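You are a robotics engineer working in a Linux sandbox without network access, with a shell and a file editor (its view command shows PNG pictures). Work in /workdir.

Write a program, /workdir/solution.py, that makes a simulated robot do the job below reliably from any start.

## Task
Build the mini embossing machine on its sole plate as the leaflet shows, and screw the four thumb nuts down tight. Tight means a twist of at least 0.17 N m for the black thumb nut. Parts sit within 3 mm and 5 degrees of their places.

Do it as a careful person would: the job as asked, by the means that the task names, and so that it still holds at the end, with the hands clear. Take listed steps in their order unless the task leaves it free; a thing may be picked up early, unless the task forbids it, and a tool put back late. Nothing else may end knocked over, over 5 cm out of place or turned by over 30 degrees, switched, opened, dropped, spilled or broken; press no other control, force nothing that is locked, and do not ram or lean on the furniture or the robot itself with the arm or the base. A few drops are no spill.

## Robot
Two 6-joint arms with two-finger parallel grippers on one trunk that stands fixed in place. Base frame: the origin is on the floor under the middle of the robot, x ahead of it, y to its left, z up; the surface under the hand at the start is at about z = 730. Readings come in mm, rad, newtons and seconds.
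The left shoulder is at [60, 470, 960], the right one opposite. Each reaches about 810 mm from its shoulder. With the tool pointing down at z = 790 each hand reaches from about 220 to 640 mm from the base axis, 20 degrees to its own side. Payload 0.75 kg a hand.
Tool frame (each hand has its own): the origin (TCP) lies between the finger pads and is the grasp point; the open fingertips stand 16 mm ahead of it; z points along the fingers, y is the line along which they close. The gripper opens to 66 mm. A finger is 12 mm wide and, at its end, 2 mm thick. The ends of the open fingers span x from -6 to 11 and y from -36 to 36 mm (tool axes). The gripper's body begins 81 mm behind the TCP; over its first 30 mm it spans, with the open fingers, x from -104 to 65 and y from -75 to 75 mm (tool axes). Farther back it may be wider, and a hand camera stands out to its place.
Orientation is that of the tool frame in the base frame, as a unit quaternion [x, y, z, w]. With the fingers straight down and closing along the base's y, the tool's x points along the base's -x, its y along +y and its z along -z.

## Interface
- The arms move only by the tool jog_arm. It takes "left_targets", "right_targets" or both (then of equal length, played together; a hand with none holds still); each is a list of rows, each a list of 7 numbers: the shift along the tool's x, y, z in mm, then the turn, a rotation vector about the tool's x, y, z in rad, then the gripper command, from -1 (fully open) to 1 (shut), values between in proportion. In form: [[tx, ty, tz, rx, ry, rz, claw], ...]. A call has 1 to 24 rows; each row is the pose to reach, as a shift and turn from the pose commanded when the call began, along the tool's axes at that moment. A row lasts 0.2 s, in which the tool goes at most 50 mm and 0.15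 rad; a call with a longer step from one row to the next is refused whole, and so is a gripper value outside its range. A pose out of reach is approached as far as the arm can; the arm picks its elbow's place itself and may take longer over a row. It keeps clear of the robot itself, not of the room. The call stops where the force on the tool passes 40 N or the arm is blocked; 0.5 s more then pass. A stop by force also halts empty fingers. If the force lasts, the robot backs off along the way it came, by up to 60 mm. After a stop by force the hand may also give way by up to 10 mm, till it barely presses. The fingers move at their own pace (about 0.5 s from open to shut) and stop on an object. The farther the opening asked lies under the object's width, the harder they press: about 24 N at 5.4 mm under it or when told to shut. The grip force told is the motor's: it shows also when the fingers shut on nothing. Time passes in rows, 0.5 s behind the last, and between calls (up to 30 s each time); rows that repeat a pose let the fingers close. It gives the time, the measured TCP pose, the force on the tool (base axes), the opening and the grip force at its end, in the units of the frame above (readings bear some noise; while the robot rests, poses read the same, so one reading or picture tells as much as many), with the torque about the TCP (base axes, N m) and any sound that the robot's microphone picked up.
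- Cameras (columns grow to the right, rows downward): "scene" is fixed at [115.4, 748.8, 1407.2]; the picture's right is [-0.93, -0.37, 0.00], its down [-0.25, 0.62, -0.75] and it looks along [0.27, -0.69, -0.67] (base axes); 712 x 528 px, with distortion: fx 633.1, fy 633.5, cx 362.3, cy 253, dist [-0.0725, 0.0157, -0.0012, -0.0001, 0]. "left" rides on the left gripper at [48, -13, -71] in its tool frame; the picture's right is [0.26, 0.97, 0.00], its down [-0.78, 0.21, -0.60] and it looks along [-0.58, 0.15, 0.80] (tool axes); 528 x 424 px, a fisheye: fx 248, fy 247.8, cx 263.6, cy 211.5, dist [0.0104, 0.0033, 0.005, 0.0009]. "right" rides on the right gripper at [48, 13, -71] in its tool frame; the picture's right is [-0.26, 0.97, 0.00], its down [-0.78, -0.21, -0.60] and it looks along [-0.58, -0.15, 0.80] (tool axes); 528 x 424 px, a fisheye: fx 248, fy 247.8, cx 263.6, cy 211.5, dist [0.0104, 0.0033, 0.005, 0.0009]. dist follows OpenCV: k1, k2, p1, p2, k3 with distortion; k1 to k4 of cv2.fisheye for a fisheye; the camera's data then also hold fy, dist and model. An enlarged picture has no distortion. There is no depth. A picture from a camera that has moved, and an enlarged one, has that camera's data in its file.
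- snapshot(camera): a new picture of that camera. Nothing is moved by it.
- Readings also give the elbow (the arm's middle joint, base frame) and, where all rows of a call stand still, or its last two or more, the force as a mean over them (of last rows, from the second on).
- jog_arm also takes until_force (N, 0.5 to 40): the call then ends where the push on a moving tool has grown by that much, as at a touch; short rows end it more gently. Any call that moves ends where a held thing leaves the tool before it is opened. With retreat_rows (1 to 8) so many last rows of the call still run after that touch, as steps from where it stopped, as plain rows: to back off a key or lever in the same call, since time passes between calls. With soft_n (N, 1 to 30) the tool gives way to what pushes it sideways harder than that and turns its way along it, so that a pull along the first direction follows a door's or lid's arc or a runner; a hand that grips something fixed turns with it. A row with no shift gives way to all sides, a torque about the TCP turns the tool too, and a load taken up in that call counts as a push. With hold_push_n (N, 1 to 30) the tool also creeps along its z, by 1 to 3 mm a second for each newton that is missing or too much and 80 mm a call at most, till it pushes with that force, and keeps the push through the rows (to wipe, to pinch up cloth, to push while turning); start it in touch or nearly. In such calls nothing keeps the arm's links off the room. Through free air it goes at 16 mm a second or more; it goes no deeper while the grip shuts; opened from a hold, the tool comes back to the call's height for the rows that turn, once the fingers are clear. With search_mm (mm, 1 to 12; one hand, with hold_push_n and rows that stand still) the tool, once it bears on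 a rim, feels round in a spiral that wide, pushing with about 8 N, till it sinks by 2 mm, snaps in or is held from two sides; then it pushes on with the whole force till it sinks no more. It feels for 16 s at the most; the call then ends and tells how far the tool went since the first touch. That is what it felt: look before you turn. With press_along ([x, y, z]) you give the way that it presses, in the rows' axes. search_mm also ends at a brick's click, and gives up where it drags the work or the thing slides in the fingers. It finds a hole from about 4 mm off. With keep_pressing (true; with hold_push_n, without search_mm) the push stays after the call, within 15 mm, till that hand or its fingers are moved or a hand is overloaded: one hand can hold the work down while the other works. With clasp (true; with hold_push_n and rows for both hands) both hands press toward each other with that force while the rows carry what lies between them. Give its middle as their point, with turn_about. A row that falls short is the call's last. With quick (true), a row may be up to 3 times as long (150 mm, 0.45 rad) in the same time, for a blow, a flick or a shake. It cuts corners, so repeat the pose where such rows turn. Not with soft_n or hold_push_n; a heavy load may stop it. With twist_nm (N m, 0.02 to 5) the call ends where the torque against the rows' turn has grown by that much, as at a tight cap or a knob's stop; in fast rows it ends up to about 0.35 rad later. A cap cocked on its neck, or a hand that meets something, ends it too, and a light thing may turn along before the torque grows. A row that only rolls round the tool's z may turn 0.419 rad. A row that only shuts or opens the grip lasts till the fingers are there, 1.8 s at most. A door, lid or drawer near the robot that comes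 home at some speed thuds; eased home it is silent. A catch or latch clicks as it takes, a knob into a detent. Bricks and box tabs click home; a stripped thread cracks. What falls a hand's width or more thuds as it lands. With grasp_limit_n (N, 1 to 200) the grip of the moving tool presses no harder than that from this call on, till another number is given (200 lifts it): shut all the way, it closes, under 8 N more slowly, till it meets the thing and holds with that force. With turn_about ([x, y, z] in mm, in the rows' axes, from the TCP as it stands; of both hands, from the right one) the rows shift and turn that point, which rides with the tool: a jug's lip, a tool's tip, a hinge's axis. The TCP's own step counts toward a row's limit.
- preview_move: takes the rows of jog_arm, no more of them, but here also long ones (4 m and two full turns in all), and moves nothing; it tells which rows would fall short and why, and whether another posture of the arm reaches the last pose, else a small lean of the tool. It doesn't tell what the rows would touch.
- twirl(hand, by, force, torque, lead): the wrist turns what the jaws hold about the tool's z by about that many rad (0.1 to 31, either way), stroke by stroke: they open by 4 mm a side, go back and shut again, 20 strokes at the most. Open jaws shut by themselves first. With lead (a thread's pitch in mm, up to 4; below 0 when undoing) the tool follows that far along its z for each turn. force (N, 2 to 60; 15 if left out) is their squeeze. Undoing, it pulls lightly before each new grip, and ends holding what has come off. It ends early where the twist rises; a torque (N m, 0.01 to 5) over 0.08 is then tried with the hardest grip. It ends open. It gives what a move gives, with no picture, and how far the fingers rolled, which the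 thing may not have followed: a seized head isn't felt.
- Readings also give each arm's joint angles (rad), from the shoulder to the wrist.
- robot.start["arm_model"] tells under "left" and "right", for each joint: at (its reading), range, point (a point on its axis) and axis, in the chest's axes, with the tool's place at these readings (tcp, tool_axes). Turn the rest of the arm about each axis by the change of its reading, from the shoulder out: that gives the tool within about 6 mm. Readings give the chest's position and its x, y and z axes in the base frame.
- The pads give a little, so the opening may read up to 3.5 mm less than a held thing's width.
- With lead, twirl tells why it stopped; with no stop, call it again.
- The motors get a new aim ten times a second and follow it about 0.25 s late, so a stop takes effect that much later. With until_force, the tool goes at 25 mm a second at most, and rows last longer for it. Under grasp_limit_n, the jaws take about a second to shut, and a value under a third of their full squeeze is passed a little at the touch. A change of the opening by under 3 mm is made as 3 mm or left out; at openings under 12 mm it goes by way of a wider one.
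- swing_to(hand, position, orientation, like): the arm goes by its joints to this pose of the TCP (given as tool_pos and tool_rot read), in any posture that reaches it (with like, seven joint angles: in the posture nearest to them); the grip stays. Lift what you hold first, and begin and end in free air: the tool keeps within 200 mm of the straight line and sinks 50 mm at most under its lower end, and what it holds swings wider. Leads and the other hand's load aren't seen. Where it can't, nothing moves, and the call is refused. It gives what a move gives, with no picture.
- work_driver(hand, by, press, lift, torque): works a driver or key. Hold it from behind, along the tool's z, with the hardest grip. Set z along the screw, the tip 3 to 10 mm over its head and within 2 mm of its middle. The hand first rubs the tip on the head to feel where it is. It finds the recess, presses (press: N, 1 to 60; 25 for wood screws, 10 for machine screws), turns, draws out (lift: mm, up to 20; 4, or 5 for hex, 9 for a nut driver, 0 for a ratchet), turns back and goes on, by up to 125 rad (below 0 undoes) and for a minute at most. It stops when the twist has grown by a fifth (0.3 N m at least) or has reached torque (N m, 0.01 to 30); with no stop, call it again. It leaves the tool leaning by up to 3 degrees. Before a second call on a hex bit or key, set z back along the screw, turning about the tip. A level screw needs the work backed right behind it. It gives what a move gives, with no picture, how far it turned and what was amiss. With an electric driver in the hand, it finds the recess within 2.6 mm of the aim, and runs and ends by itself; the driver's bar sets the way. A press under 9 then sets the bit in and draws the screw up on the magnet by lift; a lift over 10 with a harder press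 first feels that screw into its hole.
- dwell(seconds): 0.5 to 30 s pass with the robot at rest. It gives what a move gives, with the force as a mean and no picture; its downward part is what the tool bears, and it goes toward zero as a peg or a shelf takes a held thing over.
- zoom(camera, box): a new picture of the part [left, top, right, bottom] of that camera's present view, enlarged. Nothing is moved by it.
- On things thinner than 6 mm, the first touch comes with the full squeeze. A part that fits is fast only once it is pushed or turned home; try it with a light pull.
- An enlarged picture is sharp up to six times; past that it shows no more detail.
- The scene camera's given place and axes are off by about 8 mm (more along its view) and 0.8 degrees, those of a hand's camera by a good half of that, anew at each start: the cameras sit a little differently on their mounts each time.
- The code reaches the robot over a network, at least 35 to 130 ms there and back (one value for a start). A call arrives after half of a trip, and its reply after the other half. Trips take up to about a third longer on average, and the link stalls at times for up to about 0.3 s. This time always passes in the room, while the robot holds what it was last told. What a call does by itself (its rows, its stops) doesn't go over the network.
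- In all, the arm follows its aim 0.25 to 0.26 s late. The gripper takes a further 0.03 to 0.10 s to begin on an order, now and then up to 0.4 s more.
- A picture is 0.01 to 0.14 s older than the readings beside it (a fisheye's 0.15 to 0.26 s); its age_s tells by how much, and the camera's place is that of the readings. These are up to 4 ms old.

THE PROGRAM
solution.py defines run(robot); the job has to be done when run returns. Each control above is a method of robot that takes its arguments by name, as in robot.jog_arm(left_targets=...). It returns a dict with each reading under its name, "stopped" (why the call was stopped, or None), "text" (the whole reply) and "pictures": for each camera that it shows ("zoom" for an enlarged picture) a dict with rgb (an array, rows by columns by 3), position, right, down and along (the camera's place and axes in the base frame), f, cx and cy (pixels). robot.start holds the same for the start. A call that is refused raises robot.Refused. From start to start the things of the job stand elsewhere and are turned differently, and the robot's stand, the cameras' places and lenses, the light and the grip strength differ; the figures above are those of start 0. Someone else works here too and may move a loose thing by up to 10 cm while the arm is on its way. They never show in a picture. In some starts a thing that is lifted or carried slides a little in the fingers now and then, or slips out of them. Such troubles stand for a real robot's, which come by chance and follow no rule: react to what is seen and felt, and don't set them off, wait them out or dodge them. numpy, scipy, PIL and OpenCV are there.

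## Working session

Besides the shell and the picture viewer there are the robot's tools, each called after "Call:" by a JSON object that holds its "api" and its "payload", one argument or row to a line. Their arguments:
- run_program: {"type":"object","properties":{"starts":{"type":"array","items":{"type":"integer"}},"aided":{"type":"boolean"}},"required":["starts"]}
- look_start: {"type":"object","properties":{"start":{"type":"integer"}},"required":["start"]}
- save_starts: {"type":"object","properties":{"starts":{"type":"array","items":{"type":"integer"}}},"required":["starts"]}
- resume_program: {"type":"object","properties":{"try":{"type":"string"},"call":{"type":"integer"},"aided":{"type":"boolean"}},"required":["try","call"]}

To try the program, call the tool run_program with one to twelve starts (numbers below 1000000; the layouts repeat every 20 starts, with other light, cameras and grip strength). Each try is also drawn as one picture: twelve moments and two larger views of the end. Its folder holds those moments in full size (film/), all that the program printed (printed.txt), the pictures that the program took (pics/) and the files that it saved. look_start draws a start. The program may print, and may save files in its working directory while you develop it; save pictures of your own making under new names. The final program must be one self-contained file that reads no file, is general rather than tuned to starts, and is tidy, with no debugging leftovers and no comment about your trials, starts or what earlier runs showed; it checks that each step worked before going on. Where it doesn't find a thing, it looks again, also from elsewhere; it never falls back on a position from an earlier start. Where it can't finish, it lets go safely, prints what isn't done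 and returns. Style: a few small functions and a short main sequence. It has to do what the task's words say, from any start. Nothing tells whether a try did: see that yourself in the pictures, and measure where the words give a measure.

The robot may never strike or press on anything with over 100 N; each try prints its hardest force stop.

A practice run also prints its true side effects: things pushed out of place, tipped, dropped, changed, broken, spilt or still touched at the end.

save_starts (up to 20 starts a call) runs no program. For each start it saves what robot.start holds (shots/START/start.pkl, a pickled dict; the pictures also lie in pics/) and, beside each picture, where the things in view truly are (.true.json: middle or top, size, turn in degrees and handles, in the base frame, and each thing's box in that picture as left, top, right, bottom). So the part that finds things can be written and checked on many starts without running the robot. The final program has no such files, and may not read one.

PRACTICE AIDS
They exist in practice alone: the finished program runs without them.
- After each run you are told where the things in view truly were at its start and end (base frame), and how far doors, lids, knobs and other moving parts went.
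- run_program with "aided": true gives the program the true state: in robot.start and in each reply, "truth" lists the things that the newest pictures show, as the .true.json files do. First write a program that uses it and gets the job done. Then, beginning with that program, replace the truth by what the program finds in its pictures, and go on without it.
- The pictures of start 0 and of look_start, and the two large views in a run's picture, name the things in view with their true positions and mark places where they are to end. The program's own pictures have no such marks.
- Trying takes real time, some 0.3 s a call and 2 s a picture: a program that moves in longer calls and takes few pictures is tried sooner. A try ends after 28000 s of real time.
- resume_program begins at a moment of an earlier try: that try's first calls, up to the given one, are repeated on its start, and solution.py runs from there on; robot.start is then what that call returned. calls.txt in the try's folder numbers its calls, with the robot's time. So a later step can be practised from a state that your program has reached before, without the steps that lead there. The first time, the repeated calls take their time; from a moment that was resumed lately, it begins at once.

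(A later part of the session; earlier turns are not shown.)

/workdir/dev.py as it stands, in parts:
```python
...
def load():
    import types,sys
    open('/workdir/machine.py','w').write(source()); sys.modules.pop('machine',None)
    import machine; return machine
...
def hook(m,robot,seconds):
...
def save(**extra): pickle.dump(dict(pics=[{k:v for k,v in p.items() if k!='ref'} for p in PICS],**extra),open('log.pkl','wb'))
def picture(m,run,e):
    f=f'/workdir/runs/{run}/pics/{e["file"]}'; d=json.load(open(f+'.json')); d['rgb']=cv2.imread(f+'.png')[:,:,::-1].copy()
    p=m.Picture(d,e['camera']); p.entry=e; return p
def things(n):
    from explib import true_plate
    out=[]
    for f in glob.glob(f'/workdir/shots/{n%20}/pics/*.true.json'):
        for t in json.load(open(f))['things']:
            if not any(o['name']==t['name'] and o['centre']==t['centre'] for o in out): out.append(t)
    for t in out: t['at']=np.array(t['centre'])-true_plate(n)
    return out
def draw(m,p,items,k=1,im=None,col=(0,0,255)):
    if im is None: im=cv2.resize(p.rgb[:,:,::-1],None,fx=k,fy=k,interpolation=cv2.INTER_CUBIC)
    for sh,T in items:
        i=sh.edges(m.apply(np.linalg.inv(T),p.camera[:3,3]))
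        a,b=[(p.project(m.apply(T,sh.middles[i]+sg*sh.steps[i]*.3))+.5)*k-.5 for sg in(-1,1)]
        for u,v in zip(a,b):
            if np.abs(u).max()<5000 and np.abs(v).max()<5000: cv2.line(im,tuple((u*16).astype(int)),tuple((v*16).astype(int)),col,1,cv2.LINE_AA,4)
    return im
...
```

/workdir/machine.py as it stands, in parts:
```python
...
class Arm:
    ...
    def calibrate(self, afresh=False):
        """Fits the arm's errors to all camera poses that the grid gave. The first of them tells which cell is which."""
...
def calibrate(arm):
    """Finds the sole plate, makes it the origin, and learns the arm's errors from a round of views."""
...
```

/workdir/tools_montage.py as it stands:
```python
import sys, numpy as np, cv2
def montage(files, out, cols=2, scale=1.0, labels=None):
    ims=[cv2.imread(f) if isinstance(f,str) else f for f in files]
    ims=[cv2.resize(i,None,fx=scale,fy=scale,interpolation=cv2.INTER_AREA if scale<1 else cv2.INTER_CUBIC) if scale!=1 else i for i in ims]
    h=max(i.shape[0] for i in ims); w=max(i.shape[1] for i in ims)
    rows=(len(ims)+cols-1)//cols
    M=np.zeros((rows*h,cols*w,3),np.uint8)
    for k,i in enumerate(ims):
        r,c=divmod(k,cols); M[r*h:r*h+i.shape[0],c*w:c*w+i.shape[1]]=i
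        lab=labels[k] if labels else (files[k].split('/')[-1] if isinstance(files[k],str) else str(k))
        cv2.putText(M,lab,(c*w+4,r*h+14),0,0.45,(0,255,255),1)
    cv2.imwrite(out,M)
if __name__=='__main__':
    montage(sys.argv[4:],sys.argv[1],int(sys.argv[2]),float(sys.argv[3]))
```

Call:
{"api": "run_program", "payload": {
  "starts": [1,8]
}}

```text
start 1: the program ran to its end; ended at 85 s after 87 calls; force stops 0; side effects: none; picture: runs/010_start1/film.png
truly, at the start (base frame, mm): teal bearing block middle [364.0, 160.0, 757.0], turned 112.0 degrees; teal bearing block middle [627.0, 9.0, 757.0], turned 166.0 degrees; cream bearing block middle [590.0, 85.0, 768.0], turned 96.0 degrees; cream bearing block middle [492.0, 221.0, 768.0], turned -51.0 degrees; orange bearing block middle [516.0, 375.0, 756.0], turned -1.0 degrees; orange bearing block middle [418.0, 283.0, 759.0], turned 89.0 degrees; plain steel roller middle [606.0, -245.0, 769.0], turned -90.0 degrees; roller with crank middle [535.0, -261.0, 780.0], turned -90.0 degrees; cream feed bed middle [631.0, 280.0, 762.0], turned 7.0 degrees; cream feed bed middle [407.0, 397.0, 753.0], turned -3.0 degrees; teal machine hood middle [415.0, -170.0, 768.0], turned -90.0 degrees; black thumb nut middle [495.0, -315.0, 757.0], turned -13.0 degrees; black thumb nut middle [541.0, -382.0, 742.0], turned 155.0 degrees; black thumb nut middle [490.0, -360.0, 757.0], turned 96.0 degrees; black thumb nut middle [439.0, -412.0, 740.0], turned 173.0 degrees; embossing machine board middle [490.0, 5.0, 764.0], turned -90.0 degrees
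truly, at the end (base frame, mm): teal bearing block middle [364.0, 160.0, 757.0], turned 112.0 degrees; teal bearing block middle [627.0, 9.0, 757.0], turned 166.0 degrees; cream bearing block middle [590.0, 85.0, 768.0], turned 96.0 degrees; cream bearing block middle [492.0, 221.0, 768.0], turned -51.0 degrees; orange bearing block middle [516.0, 375.0, 756.0], turned -1.0 degrees; orange bearing block middle [418.0, 283.0, 759.0], turned 89.0 degrees; plain steel roller middle [606.0, -245.0, 769.0], turned -90.0 degrees; roller with crank middle [535.0, -261.0, 780.0], turned -90.0 degrees; cream feed bed middle [631.0, 280.0, 762.0], turned 7.0 degrees; cream feed bed middle [407.0, 397.0, 753.0], turned -3.0 degrees; teal machine hood middle [415.0, -170.0, 768.0], turned -90.0 degrees; black thumb nut middle [495.0, -315.0, 757.0], turned -13.0 degrees; black thumb nut middle [541.0, -382.0, 742.0], turned 155.0 degrees; black thumb nut middle [490.0, -360.0, 757.0], turned 96.0 degrees; black thumb nut middle [439.0, -412.0, 740.0], turned 173.0 degrees; yellow t-shirt middle [685.0, 516.0, 758.0], its own corners (two of the hem, then the upper outer ends) [[748.0, 498.0, 732.0], [719.0, 585.0, 732.0], [689.0, 612.0, 731.0], [729.0, 434.0, 731.0]], the middle of its top edge [585.0, 537.0, 732.0], 21% lying open
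left 33.5 [509.86   5.23 746.16] [ 0.73  0.2   0.19 -1.55  1.57  2.83] [ 3.4   6.04 -9.  ]
  fix 0.59 0.11  fix 0.85 0.11  fix 2.59 0.05  fix 0.77 0.15
right 74.8 [511.38   4.16 746.44] [ 0.14  0.07  0.16 -0.61  0.78 -0.96] [-4.15 -1.25  3.86]
  fix 0.24 0.14  fix 0.83 0.13  fix 0.87 0.18  fix 0.84 0.04
real 102 cpu 5

start 8: the program ran to its end; ended at 92 s after 89 calls; force stops 0; side effects: none; picture: runs/010_start8/film.png
truly, at the start (base frame, mm): teal bearing block middle [269.0, 23.0, 757.0], turned -9.0 degrees; teal bearing block middle [477.0, -209.0, 757.0], turned 83.0 degrees; cream bearing block middle [523.0, -9.0, 768.0], turned -21.0 degrees; cream bearing block middle [323.0, 124.0, 768.0], turned 85.0 degrees; orange bearing block middle [485.0, 95.0, 759.0], turned -90.0 degrees; orange bearing block middle [533.0, 233.0, 759.0], turned 162.0 degrees; plain steel roller middle [506.0, -345.0, 769.0], turned -90.0 degrees; roller with crank middle [435.0, -361.0, 780.0], turned -90.0 degrees; cream feed bed middle [454.0, 210.0, 762.0], turned -70.0 degrees; cream feed bed middle [338.0, 304.0, 754.0], turned 109.0 degrees; teal machine hood middle [315.0, -270.0, 768.0], turned -90.0 degrees; black thumb nut middle [388.0, -308.0, 757.0], turned 111.0 degrees; black thumb nut middle [311.0, -423.0, 757.0], turned -87.0 degrees; black thumb nut middle [344.0, -485.0, 740.0], turned -73.0 degrees; black thumb nut middle [400.0, -490.0, 740.0], turned 121.0 degrees; sole plate middle [415.0, -95.0, 802.0], turned -90.0 degrees
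truly, at the end (base frame, mm): teal bearing block middle [269.0, 23.0, 757.0], turned -9.0 degrees; teal bearing block middle [477.0, -209.0, 757.0], turned 83.0 degrees; cream bearing block middle [523.0, -9.0, 768.0], turned -21.0 degrees; cream bearing block middle [323.0, 124.0, 768.0], turned 85.0 degrees; orange bearing block middle [485.0, 95.0, 759.0], turned -90.0 degrees; orange bearing block middle [533.0, 233.0, 759.0], turned 162.0 degrees; plain steel roller middle [506.0, -345.0, 769.0], turned -90.0 degrees; roller with crank middle [435.0, -361.0, 780.0], turned -90.0 degrees; cream feed bed middle [454.0, 210.0, 762.0], turned -70.0 degrees; cream feed bed middle [338.0, 304.0, 754.0], turned 109.0 degrees; teal machine hood middle [315.0, -270.0, 768.0], turned -90.0 degrees; black thumb nut middle [388.0, -308.0, 757.0], turned 111.0 degrees; black thumb nut middle [311.0, -423.0, 757.0], turned -87.0 degrees; black thumb nut middle [344.0, -485.0, 740.0], turned -73.0 degrees; black thumb nut middle [400.0, -490.0, 740.0], turned 121.0 degrees; yellow t-shirt middle [585.0, 416.0, 758.0], its own corners (two of the hem, then the upper outer ends) [[648.0, 398.0, 732.0], [619.0, 485.0, 732.0], [589.0, 512.0, 731.0], [629.0, 334.0, 731.0]], the middle of its top edge [485.0, 437.0, 732.0], 21% lying open
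left 37.0 [415.93 -95.75 748.63] [ 0.4   0.07 -0.25 -1.02  0.13  1.57] [-1.45  1.5   2.35]
  fix 0.5 0.09  fix 0.64 0.04  fix 1.38 0.4  fix 0.5 0.31
right 81.5 [410.62 -96.07 747.42] [ 0.14 -0.19 -0.3  -0.71  1.82  0.95] [-1.1  -4.64 -1.68]
  fix 0.87 0.26  fix 0.15 0.09  fix 0.96 0.34  fix 1.22 0.14
real 109 cpu 6
```

Call:
{"api": "run_program", "payload": {
  "starts": [20,22,23,24,25,26,27,29,31,33,35,38]
}}

```text
start 20: the program ran to its end; ended at 81 s after 86 calls; force stops 0; side effects: none; picture: runs/011_start20/film.png
truly, at the start (base frame, mm): teal bearing block middle [291.0, 74.0, 757.0], turned -5.0 degrees; teal bearing block middle [495.0, -109.0, 757.0], turned 16.0 degrees; cream bearing block middle [515.0, 108.0, 768.0], turned -50.0 degrees; cream bearing block middle [379.0, 214.0, 768.0], turned 155.0 degrees; orange bearing block middle [530.0, 201.0, 759.0], turned -26.0 degrees; orange bearing block middle [409.0, 311.0, 759.0], turned -7.0 degrees; plain steel roller middle [506.0, -245.0, 769.0], turned -90.0 degrees; roller with crank middle [435.0, -261.0, 780.0], turned -90.0 degrees; cream feed bed middle [537.0, 308.0, 762.0], turned -135.0 degrees; cream feed bed middle [372.0, 404.0, 754.0], turned 86.0 degrees; teal machine hood middle [315.0, -170.0, 768.0], turned -90.0 degrees; black thumb nut middle [342.0, -401.0, 740.0], turned 149.0 degrees; black thumb nut middle [410.0, -397.0, 740.0], turned 100.0 degrees; black thumb nut middle [394.0, -214.0, 757.0], turned -91.0 degrees; black thumb nut middle [338.0, -349.0, 757.0], turned 78.0 degrees; sole plate middle [415.0, 5.0, 802.0], turned -90.0 degrees
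truly, at the end (base frame, mm): teal bearing block middle [291.0, 74.0, 757.0], turned -5.0 degrees; teal bearing block middle [495.0, -109.0, 757.0], turned 16.0 degrees; cream bearing block middle [515.0, 108.0, 768.0], turned -50.0 degrees; cream bearing block middle [379.0, 214.0, 768.0], turned 155.0 degrees; orange bearing block middle [530.0, 201.0, 759.0], turned -26.0 degrees; orange bearing block middle [409.0, 311.0, 759.0], turned -7.0 degrees; plain steel roller middle [506.0, -245.0, 769.0], turned -90.0 degrees; roller with crank middle [435.0, -261.0, 780.0], turned -90.0 degrees; cream feed bed middle [537.0, 308.0, 762.0], turned -135.0 degrees; cream feed bed middle [372.0, 404.0, 754.0], turned 86.0 degrees; teal machine hood middle [315.0, -170.0, 768.0], turned -90.0 degrees; black thumb nut middle [342.0, -401.0, 740.0], turned 149.0 degrees; black thumb nut middle [410.0, -397.0, 740.0], turned 100.0 degrees; black thumb nut middle [394.0, -214.0, 757.0], turned -91.0 degrees; black thumb nut middle [338.0, -349.0, 757.0], turned 78.0 degrees; yellow t-shirt middle [585.0, 516.0, 758.0], its own corners (two of the hem, then the upper outer ends) [[648.0, 498.0, 732.0], [619.0, 585.0, 732.0], [589.0, 612.0, 731.0], [629.0, 434.0, 731.0]], the middle of its top edge [485.0, 537.0, 732.0], 21% lying open
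left 28.9 [417.83   4.94 747.95] [-0.21  0.01 -0.2   0.56 -0.58  1.89] [ 3.   -1.42  1.24]
  fix 0.61 0.1  fix 0.99 0.22  fix 0.48 0.12  fix 0.29 0.23
right 70.2 [410.66   3.78 746.56] [ 0.04  0.12  0.05 -0.68  1.41  0.28] [ 0.93  5.01 -2.38]
  fix 0.4 0.19  fix 0.92 0.19  fix 1.2 0.12  fix 0.83 0.15
real 106 cpu 5

start 22: the program ran to its end; ended at 92 s after 83 calls; force stops 0; side effects: none; picture: runs/011_start22/film.png
truly, at the start (base frame, mm): teal bearing block middle [388.0, 131.0, 757.0], turned -18.0 degrees; teal bearing block middle [560.0, -80.0, 757.0], turned -91.0 degrees; cream bearing block middle [639.0, 50.0, 768.0], turned -167.0 degrees; cream bearing block middle [399.0, 308.0, 768.0], turned 61.0 degrees; orange bearing block middle [605.0, 365.0, 759.0], turned 96.0 degrees; orange bearing block middle [678.0, 248.0, 737.0], turned -1.0 degrees; plain steel roller middle [606.0, -245.0, 769.0], turned -90.0 degrees; roller with crank middle [535.0, -261.0, 780.0], turned -90.0 degrees; cream feed bed middle [526.0, 285.0, 762.0], turned -87.0 degrees; cream feed bed middle [499.0, 373.0, 762.0], turned 16.0 degrees; teal machine hood middle [415.0, -170.0, 768.0], turned -90.0 degrees; black thumb nut middle [615.0, -333.0, 757.0], turned 158.0 degrees; black thumb nut middle [498.0, -341.0, 757.0], turned 176.0 degrees; black thumb nut middle [471.0, -385.0, 740.0], turned 115.0 degrees; black thumb nut middle [550.0, -364.0, 757.0], turned -74.0 degrees; embossing machine board middle [490.0, 5.0, 764.0], turned -90.0 degrees
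truly, at the end (base frame, mm): teal bearing block middle [388.0, 131.0, 757.0], turned -18.0 degrees; teal bearing block middle [560.0, -80.0, 757.0], turned -91.0 degrees; cream bearing block middle [639.0, 50.0, 768.0], turned -167.0 degrees; cream bearing block middle [399.0, 308.0, 768.0], turned 61.0 degrees; orange bearing block middle [605.0, 365.0, 759.0], turned 96.0 degrees; orange bearing block middle [678.0, 248.0, 737.0], turned -1.0 degrees; plain steel roller middle [606.0, -245.0, 769.0], turned -90.0 degrees; roller with crank middle [535.0, -261.0, 780.0], turned -90.0 degrees; cream feed bed middle [526.0, 285.0, 762.0], turned -87.0 degrees; cream feed bed middle [499.0, 373.0, 762.0], turned 16.0 degrees; teal machine hood middle [415.0, -170.0, 768.0], turned -90.0 degrees; black thumb nut middle [615.0, -333.0, 757.0], turned 158.0 degrees; black thumb nut middle [498.0, -341.0, 757.0], turned 176.0 degrees; black thumb nut middle [471.0, -385.0, 740.0], turned 115.0 degrees; black thumb nut middle [550.0, -364.0, 757.0], turned -74.0 degrees; yellow t-shirt middle [685.0, 516.0, 758.0], its own corners (two of the hem, then the upper outer ends) [[748.0, 498.0, 732.0], [719.0, 585.0, 732.0], [689.0, 612.0, 731.0], [729.0, 434.0, 731.0]], the middle of its top edge [585.0, 537.0, 732.0], 21% lying open
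left 35.4 [513.35   8.39 748.37] [-1.36 -0.01 -0.29  4.24  0.88  1.66] [3.04 3.64 8.86]
  fix 0.61 0.42  fix 0.97 0.18  fix 1.09 0.2  fix 1.25 0.16
right 81.0 [520.8    8.79 748.24] [-1.3   0.14 -0.35  4.29 -1.32 -2.45] [-3.06 -4.63 -8.21]
  fix 0.44 0.15  fix 0.91 0.15  fix 0.72 0.1  fix 0.16 0.08
real 122 cpu 5

start 23: the program ran to its end; ended at 85 s after 86 calls; force stops 0; side effects: none; picture: runs/011_start23/film.png
truly, at the start (base frame, mm): teal bearing block middle [298.0, -103.0, 757.0], turned 12.0 degrees; teal bearing block middle [493.0, -188.0, 757.0], turned 78.0 degrees; cream bearing block middle [558.0, 74.0, 768.0], turned 106.0 degrees; cream bearing block middle [337.0, 239.0, 768.0], turned -99.0 degrees; orange bearing block middle [467.0, 273.0, 759.0], turned 160.0 degrees; orange bearing block middle [380.0, 145.0, 759.0], turned -90.0 degrees; plain steel roller middle [556.0, -295.0, 769.0], turned -90.0 degrees; roller with crank middle [485.0, -311.0, 780.0], turned -90.0 degrees; cream feed bed middle [465.0, 143.0, 762.0], turned -174.0 degrees; cream feed bed middle [389.0, 375.0, 745.0], turned 22.0 degrees; teal machine hood middle [365.0, -220.0, 768.0], turned -90.0 degrees; black thumb nut middle [378.0, -444.0, 740.0], turned 76.0 degrees; black thumb nut middle [382.0, -398.0, 757.0], turned -151.0 degrees; black thumb nut middle [327.0, -479.0, 740.0], turned -42.0 degrees; black thumb nut middle [347.0, -350.0, 757.0], turned -153.0 degrees; sole plate middle [465.0, -45.0, 802.0], turned -90.0 degrees
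truly, at the end (base frame, mm): teal bearing block middle [298.0, -103.0, 757.0], turned 12.0 degrees; teal bearing block middle [493.0, -188.0, 757.0], turned 78.0 degrees; cream bearing block middle [558.0, 74.0, 768.0], turned 106.0 degrees; cream bearing block middle [337.0, 239.0, 768.0], turned -99.0 degrees; orange bearing block middle [467.0, 273.0, 759.0], turned 160.0 degrees; orange bearing block middle [380.0, 145.0, 759.0], turned -90.0 degrees; plain steel roller middle [556.0, -295.0, 769.0], turned -90.0 degrees; roller with crank middle [485.0, -311.0, 780.0], turned -90.0 degrees; cream feed bed middle [465.0, 143.0, 762.0], turned -174.0 degrees; cream feed bed middle [389.0, 375.0, 745.0], turned 22.0 degrees; teal machine hood middle [365.0, -220.0, 768.0], turned -90.0 degrees; black thumb nut middle [378.0, -444.0, 740.0], turned 76.0 degrees; black thumb nut middle [382.0, -398.0, 757.0], turned -151.0 degrees; black thumb nut middle [327.0, -479.0, 740.0], turned -42.0 degrees; black thumb nut middle [347.0, -350.0, 757.0], turned -153.0 degrees; yellow t-shirt middle [635.0, 466.0, 758.0], its own corners (two of the hem, then the upper outer ends) [[698.0, 448.0, 732.0], [669.0, 535.0, 732.0], [639.0, 562.0, 731.0], [679.0, 384.0, 731.0]], the middle of its top edge [535.0, 487.0, 732.0], 21% lying open
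left 31.4 [480.18 -47.37 749.07] [ 0.92 -0.2  -0.42 -2.38 -3.71 -0.79] [ 0.65 -1.57 -3.59]
  fix 0.63 0.2  fix 0.57 0.11  fix 1.61 0.28  fix 1.03 0.34
right 74.4 [469.6  -44.41 747.91] [-0.39  0.19  0.3   1.3  -1.81 -0.59] [ 4.82 -1.43  7.35]
  fix 0.39 0.12  fix 0.84 0.15  fix 0.16 0.1  fix 0.78 0.04
real 118 cpu 6

start 24: the program ran to its end; ended at 85 s after 80 calls; force stops 0; side effects: none; picture: runs/011_start24/film.png
truly, at the start (base frame, mm): teal bearing block middle [384.0, -71.0, 757.0], turned 147.0 degrees; teal bearing block middle [604.0, -196.0, 757.0], turned 43.0 degrees; cream bearing block middle [585.0, 40.0, 768.0], turned -90.0 degrees; cream bearing block middle [386.0, 213.0, 768.0], turned 26.0 degrees; orange bearing block middle [397.0, 121.0, 759.0], turned -50.0 degrees; orange bearing block middle [484.0, 303.0, 752.0], turned 21.0 degrees; plain steel roller middle [606.0, -345.0, 769.0], turned -90.0 degrees; roller with crank middle [535.0, -361.0, 780.0], turned -90.0 degrees; cream feed bed middle [588.0, 270.0, 762.0], turned -173.0 degrees; cream feed bed middle [464.0, 204.0, 762.0], turned -79.0 degrees; teal machine hood middle [415.0, -270.0, 768.0], turned -90.0 degrees; black thumb nut middle [577.0, -543.0, 740.0], turned 134.0 degrees; black thumb nut middle [457.0, -403.0, 757.0], turned 107.0 degrees; black thumb nut middle [378.0, -442.0, 757.0], turned -170.0 degrees; black thumb nut middle [463.0, -502.0, 740.0], turned -50.0 degrees; sole plate middle [515.0, -95.0, 802.0], turned -90.0 degrees
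truly, at the end (base frame, mm): teal bearing block middle [384.0, -71.0, 757.0], turned 147.0 degrees; teal bearing block middle [604.0, -196.0, 757.0], turned 43.0 degrees; cream bearing block middle [585.0, 40.0, 768.0], turned -90.0 degrees; cream bearing block middle [386.0, 213.0, 768.0], turned 26.0 degrees; orange bearing block middle [397.0, 121.0, 759.0], turned -50.0 degrees; orange bearing block middle [484.0, 303.0, 752.0], turned 21.0 degrees; plain steel roller middle [606.0, -345.0, 769.0], turned -90.0 degrees; roller with crank middle [535.0, -361.0, 780.0], turned -90.0 degrees; cream feed bed middle [588.0, 270.0, 762.0], turned -173.0 degrees; cream feed bed middle [464.0, 204.0, 762.0], turned -79.0 degrees; teal machine hood middle [415.0, -270.0, 768.0], turned -90.0 degrees; black thumb nut middle [577.0, -543.0, 740.0], turned 134.0 degrees; black thumb nut middle [457.0, -403.0, 757.0], turned 107.0 degrees; black thumb nut middle [378.0, -442.0, 757.0], turned -170.0 degrees; black thumb nut middle [463.0, -502.0, 740.0], turned -50.0 degrees; yellow t-shirt middle [685.0, 416.0, 758.0], its own corners (two of the hem, then the upper outer ends) [[748.0, 398.0, 732.0], [719.0, 485.0, 732.0], [689.0, 512.0, 731.0], [729.0, 334.0, 731.0]], the middle of its top edge [585.0, 437.0, 732.0], 21% lying open
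left 28.8 [504.78 -97.73 748.44] [ 0.35  0.27  0.55 -1.96  1.88  3.7 ] [ 1.74 -0.91 -5.62]
  fix 0.97 0.15  fix 0.56 0.34  fix 0.49 0.23  fix 0.69 0.17
right 72.9 [512.56 -95.72 749.33] [-0.24 -0.4  -0.44  0.3   1.43 -0.3 ] [4.48 0.06 2.82]
  fix 0.18 0.17  fix 0.88 0.22  fix 1.62 0.06  fix 0.65 0.11
real 112 cpu 6

start 25: the program ran to its end; ended at 86 s after 80 calls; force stops 0; side effects: none; picture: runs/011_start25/film.png
truly, at the start (base frame, mm): teal bearing block middle [319.0, 152.0, 757.0], turned -131.0 degrees; teal bearing block middle [630.0, -267.0, 737.0], turned 179.0 degrees; cream bearing block middle [548.0, 101.0, 768.0], turned -100.0 degrees; cream bearing block middle [367.0, 403.0, 751.0], turned 120.0 degrees; orange bearing block middle [326.0, 291.0, 759.0], turned 150.0 degrees; orange bearing block middle [435.0, 368.0, 759.0], turned -7.0 degrees; plain steel roller middle [556.0, -245.0, 769.0], turned -90.0 degrees; roller with crank middle [485.0, -261.0, 780.0], turned -90.0 degrees; cream feed bed middle [503.0, 359.0, 762.0], turned -104.0 degrees; cream feed bed middle [433.0, 271.0, 762.0], turned 147.0 degrees; teal machine hood middle [365.0, -170.0, 768.0], turned -90.0 degrees; black thumb nut middle [432.0, -423.0, 740.0], turned 52.0 degrees; black thumb nut middle [310.0, -401.0, 740.0], turned 104.0 degrees; black thumb nut middle [563.0, -329.0, 757.0], turned -54.0 degrees; black thumb nut middle [436.0, -318.0, 757.0], turned -156.0 degrees; sole plate middle [465.0, 5.0, 802.0], turned -90.0 degrees
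truly, at the end (base frame, mm): teal bearing block middle [319.0, 152.0, 757.0], turned -131.0 degrees; teal bearing block middle [630.0, -267.0, 737.0], turned 179.0 degrees; cream bearing block middle [548.0, 101.0, 768.0], turned -100.0 degrees; cream bearing block middle [367.0, 403.0, 751.0], turned 120.0 degrees; orange bearing block middle [326.0, 291.0, 759.0], turned 150.0 degrees; orange bearing block middle [435.0, 368.0, 759.0], turned -7.0 degrees; plain steel roller middle [556.0, -245.0, 769.0], turned -90.0 degrees; roller with crank middle [485.0, -261.0, 780.0], turned -90.0 degrees; cream feed bed middle [503.0, 359.0, 762.0], turned -104.0 degrees; cream feed bed middle [433.0, 271.0, 762.0], turned 147.0 degrees; teal machine hood middle [365.0, -170.0, 768.0], turned -90.0 degrees; black thumb nut middle [432.0, -423.0, 740.0], turned 52.0 degrees; black thumb nut middle [310.0, -401.0, 740.0], turned 104.0 degrees; black thumb nut middle [563.0, -329.0, 757.0], turned -54.0 degrees; black thumb nut middle [436.0, -318.0, 757.0], turned -156.0 degrees; yellow t-shirt middle [635.0, 516.0, 758.0], its own corners (two of the hem, then the upper outer ends) [[698.0, 498.0, 732.0], [669.0, 585.0, 732.0], [639.0, 612.0, 731.0], [679.0, 434.0, 731.0]], the middle of its top edge [535.0, 537.0, 732.0], 21% lying open
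left 31.2 [468.43   2.67 747.21] [ 1.7   0.22 -0.12 -4.55 -0.39  5.37] [ 4.1   3.41 -3.89]
  fix 0.66 0.27  fix 1.19 0.31  fix 1.86 0.18  fix 0.59 0.13
right 75.0 [479.62   4.46 747.8 ] [-0.12 -0.03 -0.26 -0.06 -3.9  -0.71] [ 0.41  0.55 -3.07]
  fix 0.58 0.11  fix 0.42 0.14  fix 0.67 0.28  fix 0.65 0.05
real 109 cpu 5

start 26: the program ran to its end; ended at 93 s after 83 calls; force stops 0; side effects: none; picture: runs/011_start26/film.png
truly, at the start (base frame, mm): teal bearing block middle [344.0, 58.0, 757.0], turned -54.0 degrees; teal bearing block middle [624.0, -298.0, 740.0], turned 167.0 degrees; cream bearing block middle [591.0, 134.0, 768.0], turned -11.0 degrees; cream bearing block middle [332.0, 234.0, 768.0], turned 106.0 degrees; orange bearing block middle [452.0, 254.0, 759.0], turned 178.0 degrees; orange bearing block middle [380.0, 195.0, 759.0], turned -90.0 degrees; plain steel roller middle [556.0, -245.0, 769.0], turned -90.0 degrees; roller with crank middle [485.0, -261.0, 780.0], turned -90.0 degrees; cream feed bed middle [467.0, 405.0, 749.0], turned -165.0 degrees; cream feed bed middle [328.0, 393.0, 757.0], turned 110.0 degrees; teal machine hood middle [365.0, -170.0, 768.0], turned -90.0 degrees; black thumb nut middle [322.0, -396.0, 740.0], turned -170.0 degrees; black thumb nut middle [539.0, -357.0, 757.0], turned -170.0 degrees; black thumb nut middle [401.0, -412.0, 740.0], turned -91.0 degrees; black thumb nut middle [344.0, -293.0, 757.0], turned 135.0 degrees; sole plate middle [465.0, 5.0, 802.0], turned -90.0 degrees
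truly, at the end (base frame, mm): teal bearing block middle [344.0, 58.0, 757.0], turned -54.0 degrees; teal bearing block middle [624.0, -298.0, 740.0], turned 167.0 degrees; cream bearing block middle [591.0, 134.0, 768.0], turned -11.0 degrees; cream bearing block middle [332.0, 234.0, 768.0], turned 106.0 degrees; orange bearing block middle [452.0, 254.0, 759.0], turned 178.0 degrees; orange bearing block middle [380.0, 195.0, 759.0], turned -90.0 degrees; plain steel roller middle [556.0, -245.0, 769.0], turned -90.0 degrees; roller with crank middle [485.0, -261.0, 780.0], turned -90.0 degrees; cream feed bed middle [467.0, 405.0, 749.0], turned -165.0 degrees; cream feed bed middle [328.0, 393.0, 757.0], turned 110.0 degrees; teal machine hood middle [365.0, -170.0, 768.0], turned -90.0 degrees; black thumb nut middle [322.0, -396.0, 740.0], turned -170.0 degrees; black thumb nut middle [539.0, -357.0, 757.0], turned -170.0 degrees; black thumb nut middle [401.0, -412.0, 740.0], turned -91.0 degrees; black thumb nut middle [344.0, -293.0, 757.0], turned 135.0 degrees; yellow t-shirt middle [635.0, 516.0, 758.0], its own corners (two of the hem, then the upper outer ends) [[698.0, 498.0, 732.0], [669.0, 585.0, 732.0], [639.0, 612.0, 731.0], [679.0, 434.0, 731.0]], the middle of its top edge [535.0, 537.0, 732.0], 21% lying open
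left 36.1 [466.41   8.75 747.58] [-1.38 -0.13 -0.51  4.53  0.24  0.52] [2.32 0.37 2.71]
  fix 0.17 0.04  fix 0.54 0.1  fix 0.79 0.12  fix 0.53 0.11
right 82.0 [463.46   4.46 747.57] [-0.4   0.17 -0.18  0.69  0.91  0.64] [-1.68  2.11  3.72]
  fix 0.08 0.14  fix 0.64 0.16  fix 0.62 0.11  fix 0.46 0.11
real 119 cpu 5

start 27: the program ran to its end; ended at 87 s after 80 calls; force stops 0; side effects: none; picture: runs/011_start27/film.png
truly, at the start (base frame, mm): teal bearing block middle [364.0, 159.0, 757.0], turned 19.0 degrees; teal bearing block middle [676.0, -296.0, 737.0], turned 15.0 degrees; cream bearing block middle [543.0, 139.0, 768.0], turned 145.0 degrees; cream bearing block middle [574.0, 249.0, 768.0], turned -117.0 degrees; orange bearing block middle [641.0, 307.0, 759.0], turned -167.0 degrees; orange bearing block middle [469.0, 361.0, 759.0], turned 30.0 degrees; plain steel roller middle [606.0, -245.0, 769.0], turned -90.0 degrees; roller with crank middle [535.0, -261.0, 780.0], turned -90.0 degrees; cream feed bed middle [563.0, 351.0, 762.0], turned 55.0 degrees; cream feed bed middle [387.0, 339.0, 762.0], turned 173.0 degrees; teal machine hood middle [415.0, -170.0, 768.0], turned -90.0 degrees; black thumb nut middle [479.0, -401.0, 740.0], turned -158.0 degrees; black thumb nut middle [606.0, -352.0, 757.0], turned -139.0 degrees; black thumb nut middle [422.0, -292.0, 757.0], turned 87.0 degrees; black thumb nut middle [422.0, -401.0, 740.0], turned 21.0 degrees; sole plate middle [515.0, 5.0, 802.0], turned -90.0 degrees
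truly, at the end (base frame, mm): teal bearing block middle [364.0, 159.0, 757.0], turned 19.0 degrees; teal bearing block middle [676.0, -296.0, 737.0], turned 15.0 degrees; cream bearing block middle [543.0, 139.0, 768.0], turned 145.0 degrees; cream bearing block middle [574.0, 249.0, 768.0], turned -117.0 degrees; orange bearing block middle [641.0, 307.0, 759.0], turned -167.0 degrees; orange bearing block middle [469.0, 361.0, 759.0], turned 30.0 degrees; plain steel roller middle [606.0, -245.0, 769.0], turned -90.0 degrees; roller with crank middle [535.0, -261.0, 780.0], turned -90.0 degrees; cream feed bed middle [563.0, 351.0, 762.0], turned 55.0 degrees; cream feed bed middle [387.0, 339.0, 762.0], turned 173.0 degrees; teal machine hood middle [415.0, -170.0, 768.0], turned -90.0 degrees; black thumb nut middle [479.0, -401.0, 740.0], turned -158.0 degrees; black thumb nut middle [606.0, -352.0, 757.0], turned -139.0 degrees; black thumb nut middle [422.0, -292.0, 757.0], turned 87.0 degrees; black thumb nut middle [422.0, -401.0, 740.0], turned 21.0 degrees; yellow t-shirt middle [685.0, 516.0, 758.0], its own corners (two of the hem, then the upper outer ends) [[748.0, 498.0, 732.0], [719.0, 585.0, 732.0], [689.0, 612.0, 731.0], [729.0, 434.0, 731.0]], the middle of its top edge [585.0, 537.0, 732.0], 21% lying open
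left 32.0 [502.78   9.7  746.57] [-0.31  0.01  0.32  2.    3.5   1.5 ] [ 2.81  0.84 -0.9 ]
  fix 0.12 0.19  fix 0.96 0.09  fix 2.22 0.16  fix 0.86 0.35
right 76.1 [519.58   7.47 746.24] [-1.3   0.36 -0.06  3.89 -1.04 -0.38] [-4.9   4.57  3.76]
  fix 0.48 0.07  fix 0.85 0.07  fix 1.28 0.15  fix 0.51 0.04
real 114 cpu 6

start 29: the program ran to its end; ended at 87 s after 84 calls; force stops 0; side effects: none; picture: runs/011_start29/film.png
truly, at the start (base frame, mm): teal bearing block middle [347.0, 39.0, 757.0], turned 7.0 degrees; teal bearing block middle [585.0, -130.0, 757.0], turned -90.0 degrees; cream bearing block middle [540.0, 115.0, 768.0], turned 41.0 degrees; cream bearing block middle [492.0, 246.0, 768.0], turned -142.0 degrees; orange bearing block middle [467.0, 390.0, 754.0], turned -161.0 degrees; orange bearing block middle [532.0, 346.0, 759.0], turned -79.0 degrees; plain steel roller middle [606.0, -245.0, 769.0], turned -90.0 degrees; roller with crank middle [535.0, -261.0, 780.0], turned -90.0 degrees; cream feed bed middle [641.0, 338.0, 762.0], turned 34.0 degrees; cream feed bed middle [398.0, 330.0, 762.0], turned -31.0 degrees; teal machine hood middle [415.0, -170.0, 768.0], turned -90.0 degrees; black thumb nut middle [477.0, -267.0, 757.0], turned 130.0 degrees; black thumb nut middle [509.0, -385.0, 740.0], turned -131.0 degrees; black thumb nut middle [596.0, -328.0, 757.0], turned 34.0 degrees; black thumb nut middle [458.0, -452.0, 742.0], turned -28.0 degrees; sole plate middle [515.0, 5.0, 802.0], turned -90.0 degrees
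truly, at the end (base frame, mm): teal bearing block middle [347.0, 39.0, 757.0], turned 7.0 degrees; teal bearing block middle [585.0, -130.0, 757.0], turned -90.0 degrees; cream bearing block middle [540.0, 115.0, 768.0], turned 41.0 degrees; cream bearing block middle [492.0, 246.0, 768.0], turned -142.0 degrees; orange bearing block middle [467.0, 390.0, 754.0], turned -161.0 degrees; orange bearing block middle [532.0, 346.0, 759.0], turned -79.0 degrees; plain steel roller middle [606.0, -245.0, 769.0], turned -90.0 degrees; roller with crank middle [535.0, -261.0, 780.0], turned -90.0 degrees; cream feed bed middle [641.0, 338.0, 762.0], turned 34.0 degrees; cream feed bed middle [398.0, 330.0, 762.0], turned -31.0 degrees; teal machine hood middle [415.0, -170.0, 768.0], turned -90.0 degrees; black thumb nut middle [477.0, -267.0, 757.0], turned 130.0 degrees; black thumb nut middle [509.0, -385.0, 740.0], turned -131.0 degrees; black thumb nut middle [596.0, -328.0, 757.0], turned 34.0 degrees; black thumb nut middle [458.0, -452.0, 742.0], turned -28.0 degrees; yellow t-shirt middle [685.0, 516.0, 758.0], its own corners (two of the hem, then the upper outer ends) [[748.0, 498.0, 732.0], [719.0, 585.0, 732.0], [689.0, 612.0, 731.0], [729.0, 434.0, 731.0]], the middle of its top edge [585.0, 537.0, 732.0], 21% lying open
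left 33.9 [515.89   4.72 746.92] [-0.08  0.2   0.19  0.02 -0.57  1.93] [0.54 3.71 3.34]
  fix 0.28 0.22  fix 1.0 0.1  fix 1.75 0.19  fix 1.16 0.27
right 75.9 [519.99   0.59 747.47] [ 1.23 -0.56 -0.76 -4.32 -0.27  2.18] [-1.15  0.94  1.03]
  fix 0.75 0.17  fix 0.82 0.18  fix 0.7 0.14  fix 1.17 0.11
real 113 cpu 6

start 31: the program ran to its end; ended at 79 s after 80 calls; force stops 0; side effects: none; picture: runs/011_start31/film.png
truly, at the start (base frame, mm): teal bearing block middle [317.0, -61.0, 757.0], turned -173.0 degrees; teal bearing block middle [584.0, -65.0, 757.0], turned -12.0 degrees; cream bearing block middle [587.0, 123.0, 754.0], turned -28.0 degrees; cream bearing block middle [457.0, 318.0, 768.0], turned 130.0 degrees; orange bearing block middle [522.0, 225.0, 759.0], turned -100.0 degrees; orange bearing block middle [401.0, 405.0, 751.0], turned -143.0 degrees; plain steel roller middle [556.0, -245.0, 769.0], turned -90.0 degrees; roller with crank middle [485.0, -261.0, 780.0], turned -90.0 degrees; cream feed bed middle [578.0, 299.0, 762.0], turned -35.0 degrees; cream feed bed middle [380.0, 325.0, 762.0], turned 90.0 degrees; teal machine hood middle [365.0, -170.0, 768.0], turned -90.0 degrees; black thumb nut middle [541.0, -335.0, 757.0], turned -39.0 degrees; black thumb nut middle [404.0, -325.0, 757.0], turned -61.0 degrees; black thumb nut middle [382.0, -379.0, 740.0], turned -167.0 degrees; black thumb nut middle [358.0, -334.0, 757.0], turned -69.0 degrees; sole plate middle [465.0, 5.0, 802.0], turned -90.0 degrees
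truly, at the end (base frame, mm): teal bearing block middle [317.0, -61.0, 757.0], turned -173.0 degrees; teal bearing block middle [584.0, -65.0, 757.0], turned -12.0 degrees; cream bearing block middle [587.0, 123.0, 754.0], turned -28.0 degrees; cream bearing block middle [457.0, 318.0, 768.0], turned 130.0 degrees; orange bearing block middle [522.0, 225.0, 759.0], turned -100.0 degrees; orange bearing block middle [401.0, 405.0, 751.0], turned -143.0 degrees; plain steel roller middle [556.0, -245.0, 769.0], turned -90.0 degrees; roller with crank middle [485.0, -261.0, 780.0], turned -90.0 degrees; cream feed bed middle [578.0, 299.0, 762.0], turned -35.0 degrees; cream feed bed middle [380.0, 325.0, 762.0], turned 90.0 degrees; teal machine hood middle [365.0, -170.0, 768.0], turned -90.0 degrees; black thumb nut middle [541.0, -335.0, 757.0], turned -39.0 degrees; black thumb nut middle [404.0, -325.0, 757.0], turned -61.0 degrees; black thumb nut middle [382.0, -379.0, 740.0], turned -167.0 degrees; black thumb nut middle [358.0, -334.0, 757.0], turned -69.0 degrees; yellow t-shirt middle [635.0, 516.0, 758.0], its own corners (two of the hem, then the upper outer ends) [[698.0, 498.0, 732.0], [669.0, 585.0, 732.0], [639.0, 612.0, 731.0], [679.0, 434.0, 731.0]], the middle of its top edge [535.0, 537.0, 732.0], 21% lying open
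left 32.3 [463.52   8.7  748.14] [-0.98 -0.04 -0.32  3.61  1.27  2.35] [ 1.89  1.77 -9.18]
  fix 0.34 0.12  fix 0.36 0.14  fix 2.6 0.24  fix 1.35 0.26
right 69.8 [458.81   2.55 746.97] [ 0.15  0.29 -0.07 -1.39  2.39  1.11] [ 4.95  1.88 -5.75]
  fix 0.31 0.17  fix 0.87 0.28  fix 1.25 0.07  fix 0.64 0.04
real 107 cpu 5

start 33: the program ran to its end; ended at 85 s after 82 calls; force stops 0; side effects: none; picture: runs/011_start33/film.png
truly, at the start (base frame, mm): teal bearing block middle [349.0, 84.0, 757.0], turned 9.0 degrees; teal bearing block middle [624.0, 25.0, 757.0], turned -156.0 degrees; cream bearing block middle [542.0, 129.0, 768.0], turned 167.0 degrees; cream bearing block middle [666.0, 353.0, 763.0], turned -107.0 degrees; orange bearing block middle [611.0, 283.0, 759.0], turned -30.0 degrees; orange bearing block middle [465.0, 229.0, 759.0], turned -128.0 degrees; plain steel roller middle [606.0, -245.0, 769.0], turned -90.0 degrees; roller with crank middle [535.0, -261.0, 780.0], turned -90.0 degrees; cream feed bed middle [489.0, 350.0, 762.0], turned -19.0 degrees; cream feed bed middle [381.0, 395.0, 755.0], turned 78.0 degrees; teal machine hood middle [415.0, -170.0, 768.0], turned -90.0 degrees; black thumb nut middle [473.0, -249.0, 757.0], turned -5.0 degrees; black thumb nut middle [383.0, -392.0, 740.0], turned -34.0 degrees; black thumb nut middle [449.0, -410.0, 740.0], turned -65.0 degrees; black thumb nut middle [487.0, -291.0, 757.0], turned -108.0 degrees; embossing machine board middle [490.0, 5.0, 764.0], turned -90.0 degrees
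truly, at the end (base frame, mm): teal bearing block middle [349.0, 84.0, 757.0], turned 9.0 degrees; teal bearing block middle [624.0, 25.0, 757.0], turned -156.0 degrees; cream bearing block middle [542.0, 129.0, 768.0], turned 167.0 degrees; cream bearing block middle [666.0, 353.0, 763.0], turned -107.0 degrees; orange bearing block middle [611.0, 283.0, 759.0], turned -30.0 degrees; orange bearing block middle [465.0, 229.0, 759.0], turned -128.0 degrees; plain steel roller middle [606.0, -245.0, 769.0], turned -90.0 degrees; roller with crank middle [535.0, -261.0, 780.0], turned -90.0 degrees; cream feed bed middle [489.0, 350.0, 762.0], turned -19.0 degrees; cream feed bed middle [381.0, 395.0, 755.0], turned 78.0 degrees; teal machine hood middle [415.0, -170.0, 768.0], turned -90.0 degrees; black thumb nut middle [473.0, -249.0, 757.0], turned -5.0 degrees; black thumb nut middle [383.0, -392.0, 740.0], turned -34.0 degrees; black thumb nut middle [449.0, -410.0, 740.0], turned -65.0 degrees; black thumb nut middle [487.0, -291.0, 757.0], turned -108.0 degrees; yellow t-shirt middle [685.0, 516.0, 758.0], its own corners (two of the hem, then the upper outer ends) [[748.0, 498.0, 732.0], [719.0, 585.0, 732.0], [689.0, 612.0, 731.0], [729.0, 434.0, 731.0]], the middle of its top edge [585.0, 537.0, 732.0], 21% lying open
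left 29.5 [514.1    7.3  747.69] [-0.03  0.04 -0.2   0.66  0.84 -1.83] [ 0.87 -0.64 -1.33]
  fix 0.57 0.13  fix 1.03 0.29  fix 2.07 0.15  fix 0.77 0.14
right 74.0 [521.14   5.86 746.19] [-0.63 -0.08 -0.33  1.65 -1.39 -0.2 ] [-1.57  0.72 -3.54]
  fix 0.42 0.21  fix 0.78 0.12  fix 0.59 0.08  fix 0.2 0.11
real 111 cpu 6

start 35: the program ran to its end; ended at 80 s after 81 calls; force stops 0; side effects: none; picture: runs/011_start35/film.png
truly, at the start (base frame, mm): teal bearing block middle [306.0, 319.0, 757.0], turned -22.0 degrees; teal bearing block middle [491.0, -73.0, 757.0], turned -93.0 degrees; cream bearing block middle [535.0, 140.0, 768.0], turned -90.0 degrees; cream bearing block middle [359.0, 206.0, 768.0], turned 38.0 degrees; orange bearing block middle [448.0, 191.0, 759.0], turned 17.0 degrees; orange bearing block middle [632.0, 380.0, 737.0], turned -137.0 degrees; plain steel roller middle [556.0, -245.0, 769.0], turned -90.0 degrees; roller with crank middle [485.0, -261.0, 780.0], turned -90.0 degrees; cream feed bed middle [510.0, 340.0, 762.0], turned 14.0 degrees; cream feed bed middle [421.0, 393.0, 754.0], turned 0.0 degrees; teal machine hood middle [365.0, -170.0, 768.0], turned -90.0 degrees; black thumb nut middle [531.0, -340.0, 757.0], turned 91.0 degrees; black thumb nut middle [474.0, -382.0, 740.0], turned 87.0 degrees; black thumb nut middle [421.0, -425.0, 742.0], turned 74.0 degrees; black thumb nut middle [309.0, -318.0, 757.0], turned 33.0 degrees; sole plate middle [465.0, 5.0, 802.0], turned -90.0 degrees
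truly, at the end (base frame, mm): teal bearing block middle [306.0, 319.0, 757.0], turned -22.0 degrees; teal bearing block middle [491.0, -73.0, 757.0], turned -93.0 degrees; cream bearing block middle [535.0, 140.0, 768.0], turned -90.0 degrees; cream bearing block middle [359.0, 206.0, 768.0], turned 38.0 degrees; orange bearing block middle [448.0, 191.0, 759.0], turned 17.0 degrees; orange bearing block middle [632.0, 380.0, 737.0], turned -137.0 degrees; plain steel roller middle [556.0, -245.0, 769.0], turned -90.0 degrees; roller with crank middle [485.0, -261.0, 780.0], turned -90.0 degrees; cream feed bed middle [510.0, 340.0, 762.0], turned 14.0 degrees; cream feed bed middle [421.0, 393.0, 754.0], turned 0.0 degrees; teal machine hood middle [365.0, -170.0, 768.0], turned -90.0 degrees; black thumb nut middle [531.0, -340.0, 757.0], turned 91.0 degrees; black thumb nut middle [474.0, -382.0, 740.0], turned 87.0 degrees; black thumb nut middle [421.0, -425.0, 742.0], turned 74.0 degrees; black thumb nut middle [309.0, -318.0, 757.0], turned 33.0 degrees; yellow t-shirt middle [635.0, 516.0, 758.0], its own corners (two of the hem, then the upper outer ends) [[698.0, 498.0, 732.0], [669.0, 585.0, 732.0], [639.0, 612.0, 731.0], [679.0, 434.0, 731.0]], the middle of its top edge [535.0, 537.0, 732.0], 21% lying open
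left 31.7 [474.78  -0.21 748.48] [ 1.15  0.15 -0.18 -3.95 -2.71 -2.23] [ 0.43 -3.28  1.58]
  fix 0.68 0.22  fix 0.66 0.11  fix 1.48 0.17  fix 0.54 0.12
right 69.8 [469.4    8.42 746.61] [-1.21  0.3   0.11  3.62 -1.27 -1.19] [-0.62  5.26 -2.31]
  fix 0.58 0.12  fix 0.41 0.16  fix 1.7 0.23  fix 1.75 0.1
real 113 cpu 6

start 38: the program ran to its end; ended at 92 s after 82 calls; force stops 0; side effects: none; picture: runs/011_start38/film.png
truly, at the start (base frame, mm): teal bearing block middle [371.0, -98.0, 757.0], turned 99.0 degrees; teal bearing block middle [612.0, -151.0, 757.0], turned 34.0 degrees; cream bearing block middle [571.0, 58.0, 768.0], turned 109.0 degrees; cream bearing block middle [531.0, 323.0, 768.0], turned -128.0 degrees; orange bearing block middle [608.0, 163.0, 759.0], turned 50.0 degrees; orange bearing block middle [433.0, 163.0, 759.0], turned 83.0 degrees; plain steel roller middle [606.0, -295.0, 769.0], turned -90.0 degrees; roller with crank middle [535.0, -311.0, 780.0], turned -90.0 degrees; cream feed bed middle [553.0, 242.0, 762.0], turned -169.0 degrees; cream feed bed middle [395.0, 294.0, 762.0], turned -94.0 degrees; teal machine hood middle [415.0, -220.0, 768.0], turned -90.0 degrees; black thumb nut middle [547.0, -440.0, 740.0], turned 55.0 degrees; black thumb nut middle [480.0, -440.0, 740.0], turned 170.0 degrees; black thumb nut middle [420.0, -443.0, 740.0], turned -56.0 degrees; black thumb nut middle [358.0, -452.0, 740.0], turned 129.0 degrees; embossing machine board middle [490.0, -45.0, 764.0], turned -90.0 degrees
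truly, at the end (base frame, mm): teal bearing block middle [371.0, -98.0, 757.0], turned 99.0 degrees; teal bearing block middle [612.0, -151.0, 757.0], turned 34.0 degrees; cream bearing block middle [571.0, 58.0, 768.0], turned 109.0 degrees; cream bearing block middle [531.0, 323.0, 768.0], turned -128.0 degrees; orange bearing block middle [608.0, 163.0, 759.0], turned 50.0 degrees; orange bearing block middle [433.0, 163.0, 759.0], turned 83.0 degrees; plain steel roller middle [606.0, -295.0, 769.0], turned -90.0 degrees; roller with crank middle [535.0, -311.0, 780.0], turned -90.0 degrees; cream feed bed middle [553.0, 242.0, 762.0], turned -169.0 degrees; cream feed bed middle [395.0, 294.0, 762.0], turned -94.0 degrees; teal machine hood middle [415.0, -220.0, 768.0], turned -90.0 degrees; black thumb nut middle [547.0, -440.0, 740.0], turned 55.0 degrees; black thumb nut middle [480.0, -440.0, 740.0], turned 170.0 degrees; black thumb nut middle [420.0, -443.0, 740.0], turned -56.0 degrees; black thumb nut middle [358.0, -452.0, 740.0], turned 129.0 degrees; yellow t-shirt middle [685.0, 466.0, 758.0], its own corners (two of the hem, then the upper outer ends) [[748.0, 448.0, 732.0], [719.0, 535.0, 732.0], [689.0, 562.0, 731.0], [729.0, 384.0, 731.0]], the middle of its top edge [585.0, 487.0, 732.0], 21% lying open
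left 35.5 [523.08 -47.64 747.27] [ 0.62 -0.06  0.   -2.21 -2.52  4.38] [-4.09 -2.02  2.81]
  fix 0.93 0.14  fix 0.97 0.18  fix 1.01 0.18  fix 0.79 0.22
right 79.1 [515.42 -43.12 746.57] [-0.72  0.04 -0.1   2.21 -0.03 -0.65] [ 5.65  0.28 -2.29]
  fix 0.18 0.07  fix 0.69 0.12  fix 0.89 0.08  fix 0.36 0.12
real 115 cpu 5
```

```bash
cd /workdir
cat > t13.py <<'E'
import dev,pickle,glob,sys; m=dev.load()
from tools_montage import montage
ims=[];labs=[]
for run in sorted(glob.glob('runs/01[01]_*')):
    run=run[5:]; L=pickle.load(open(f'runs/{run}/log.pkl','rb'))['pics']
    e=[e for e in L if e['tag']=='survey'][2]; ims.append(dev.picture(m,run,e).rgb[:,:,::-1]); labs.append(run)
montage(ims[:12],'tmp/m.png',4,.9,labs)
E
python3 t13.py
```

```text
Traceback (most recent call last):
  File "/workdir/t13.py", line 6, in <module>
    e=[e for e in L if e['tag']=='survey'][2]; ims.append(dev.picture(m,run,e).rgb[:,:,::-1]); labs.append(run)
                                                          ~~~~~~~~~~~^^^^^^^^^
  File "/workdir/dev.py", line 40, in picture
    f=f'/workdir/runs/{run}/pics/{e["file"]}'; d=json.load(open(f+'.json')); d['rgb']=cv2.imread(f+'.png')[:,:,::-1].copy()
                                                           ~~~~^^^^^^^^^^^
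FileNotFoundError: [Errno 2] No such file or directory: '/workdir/runs/010_start1/pics/032_left.json'
```

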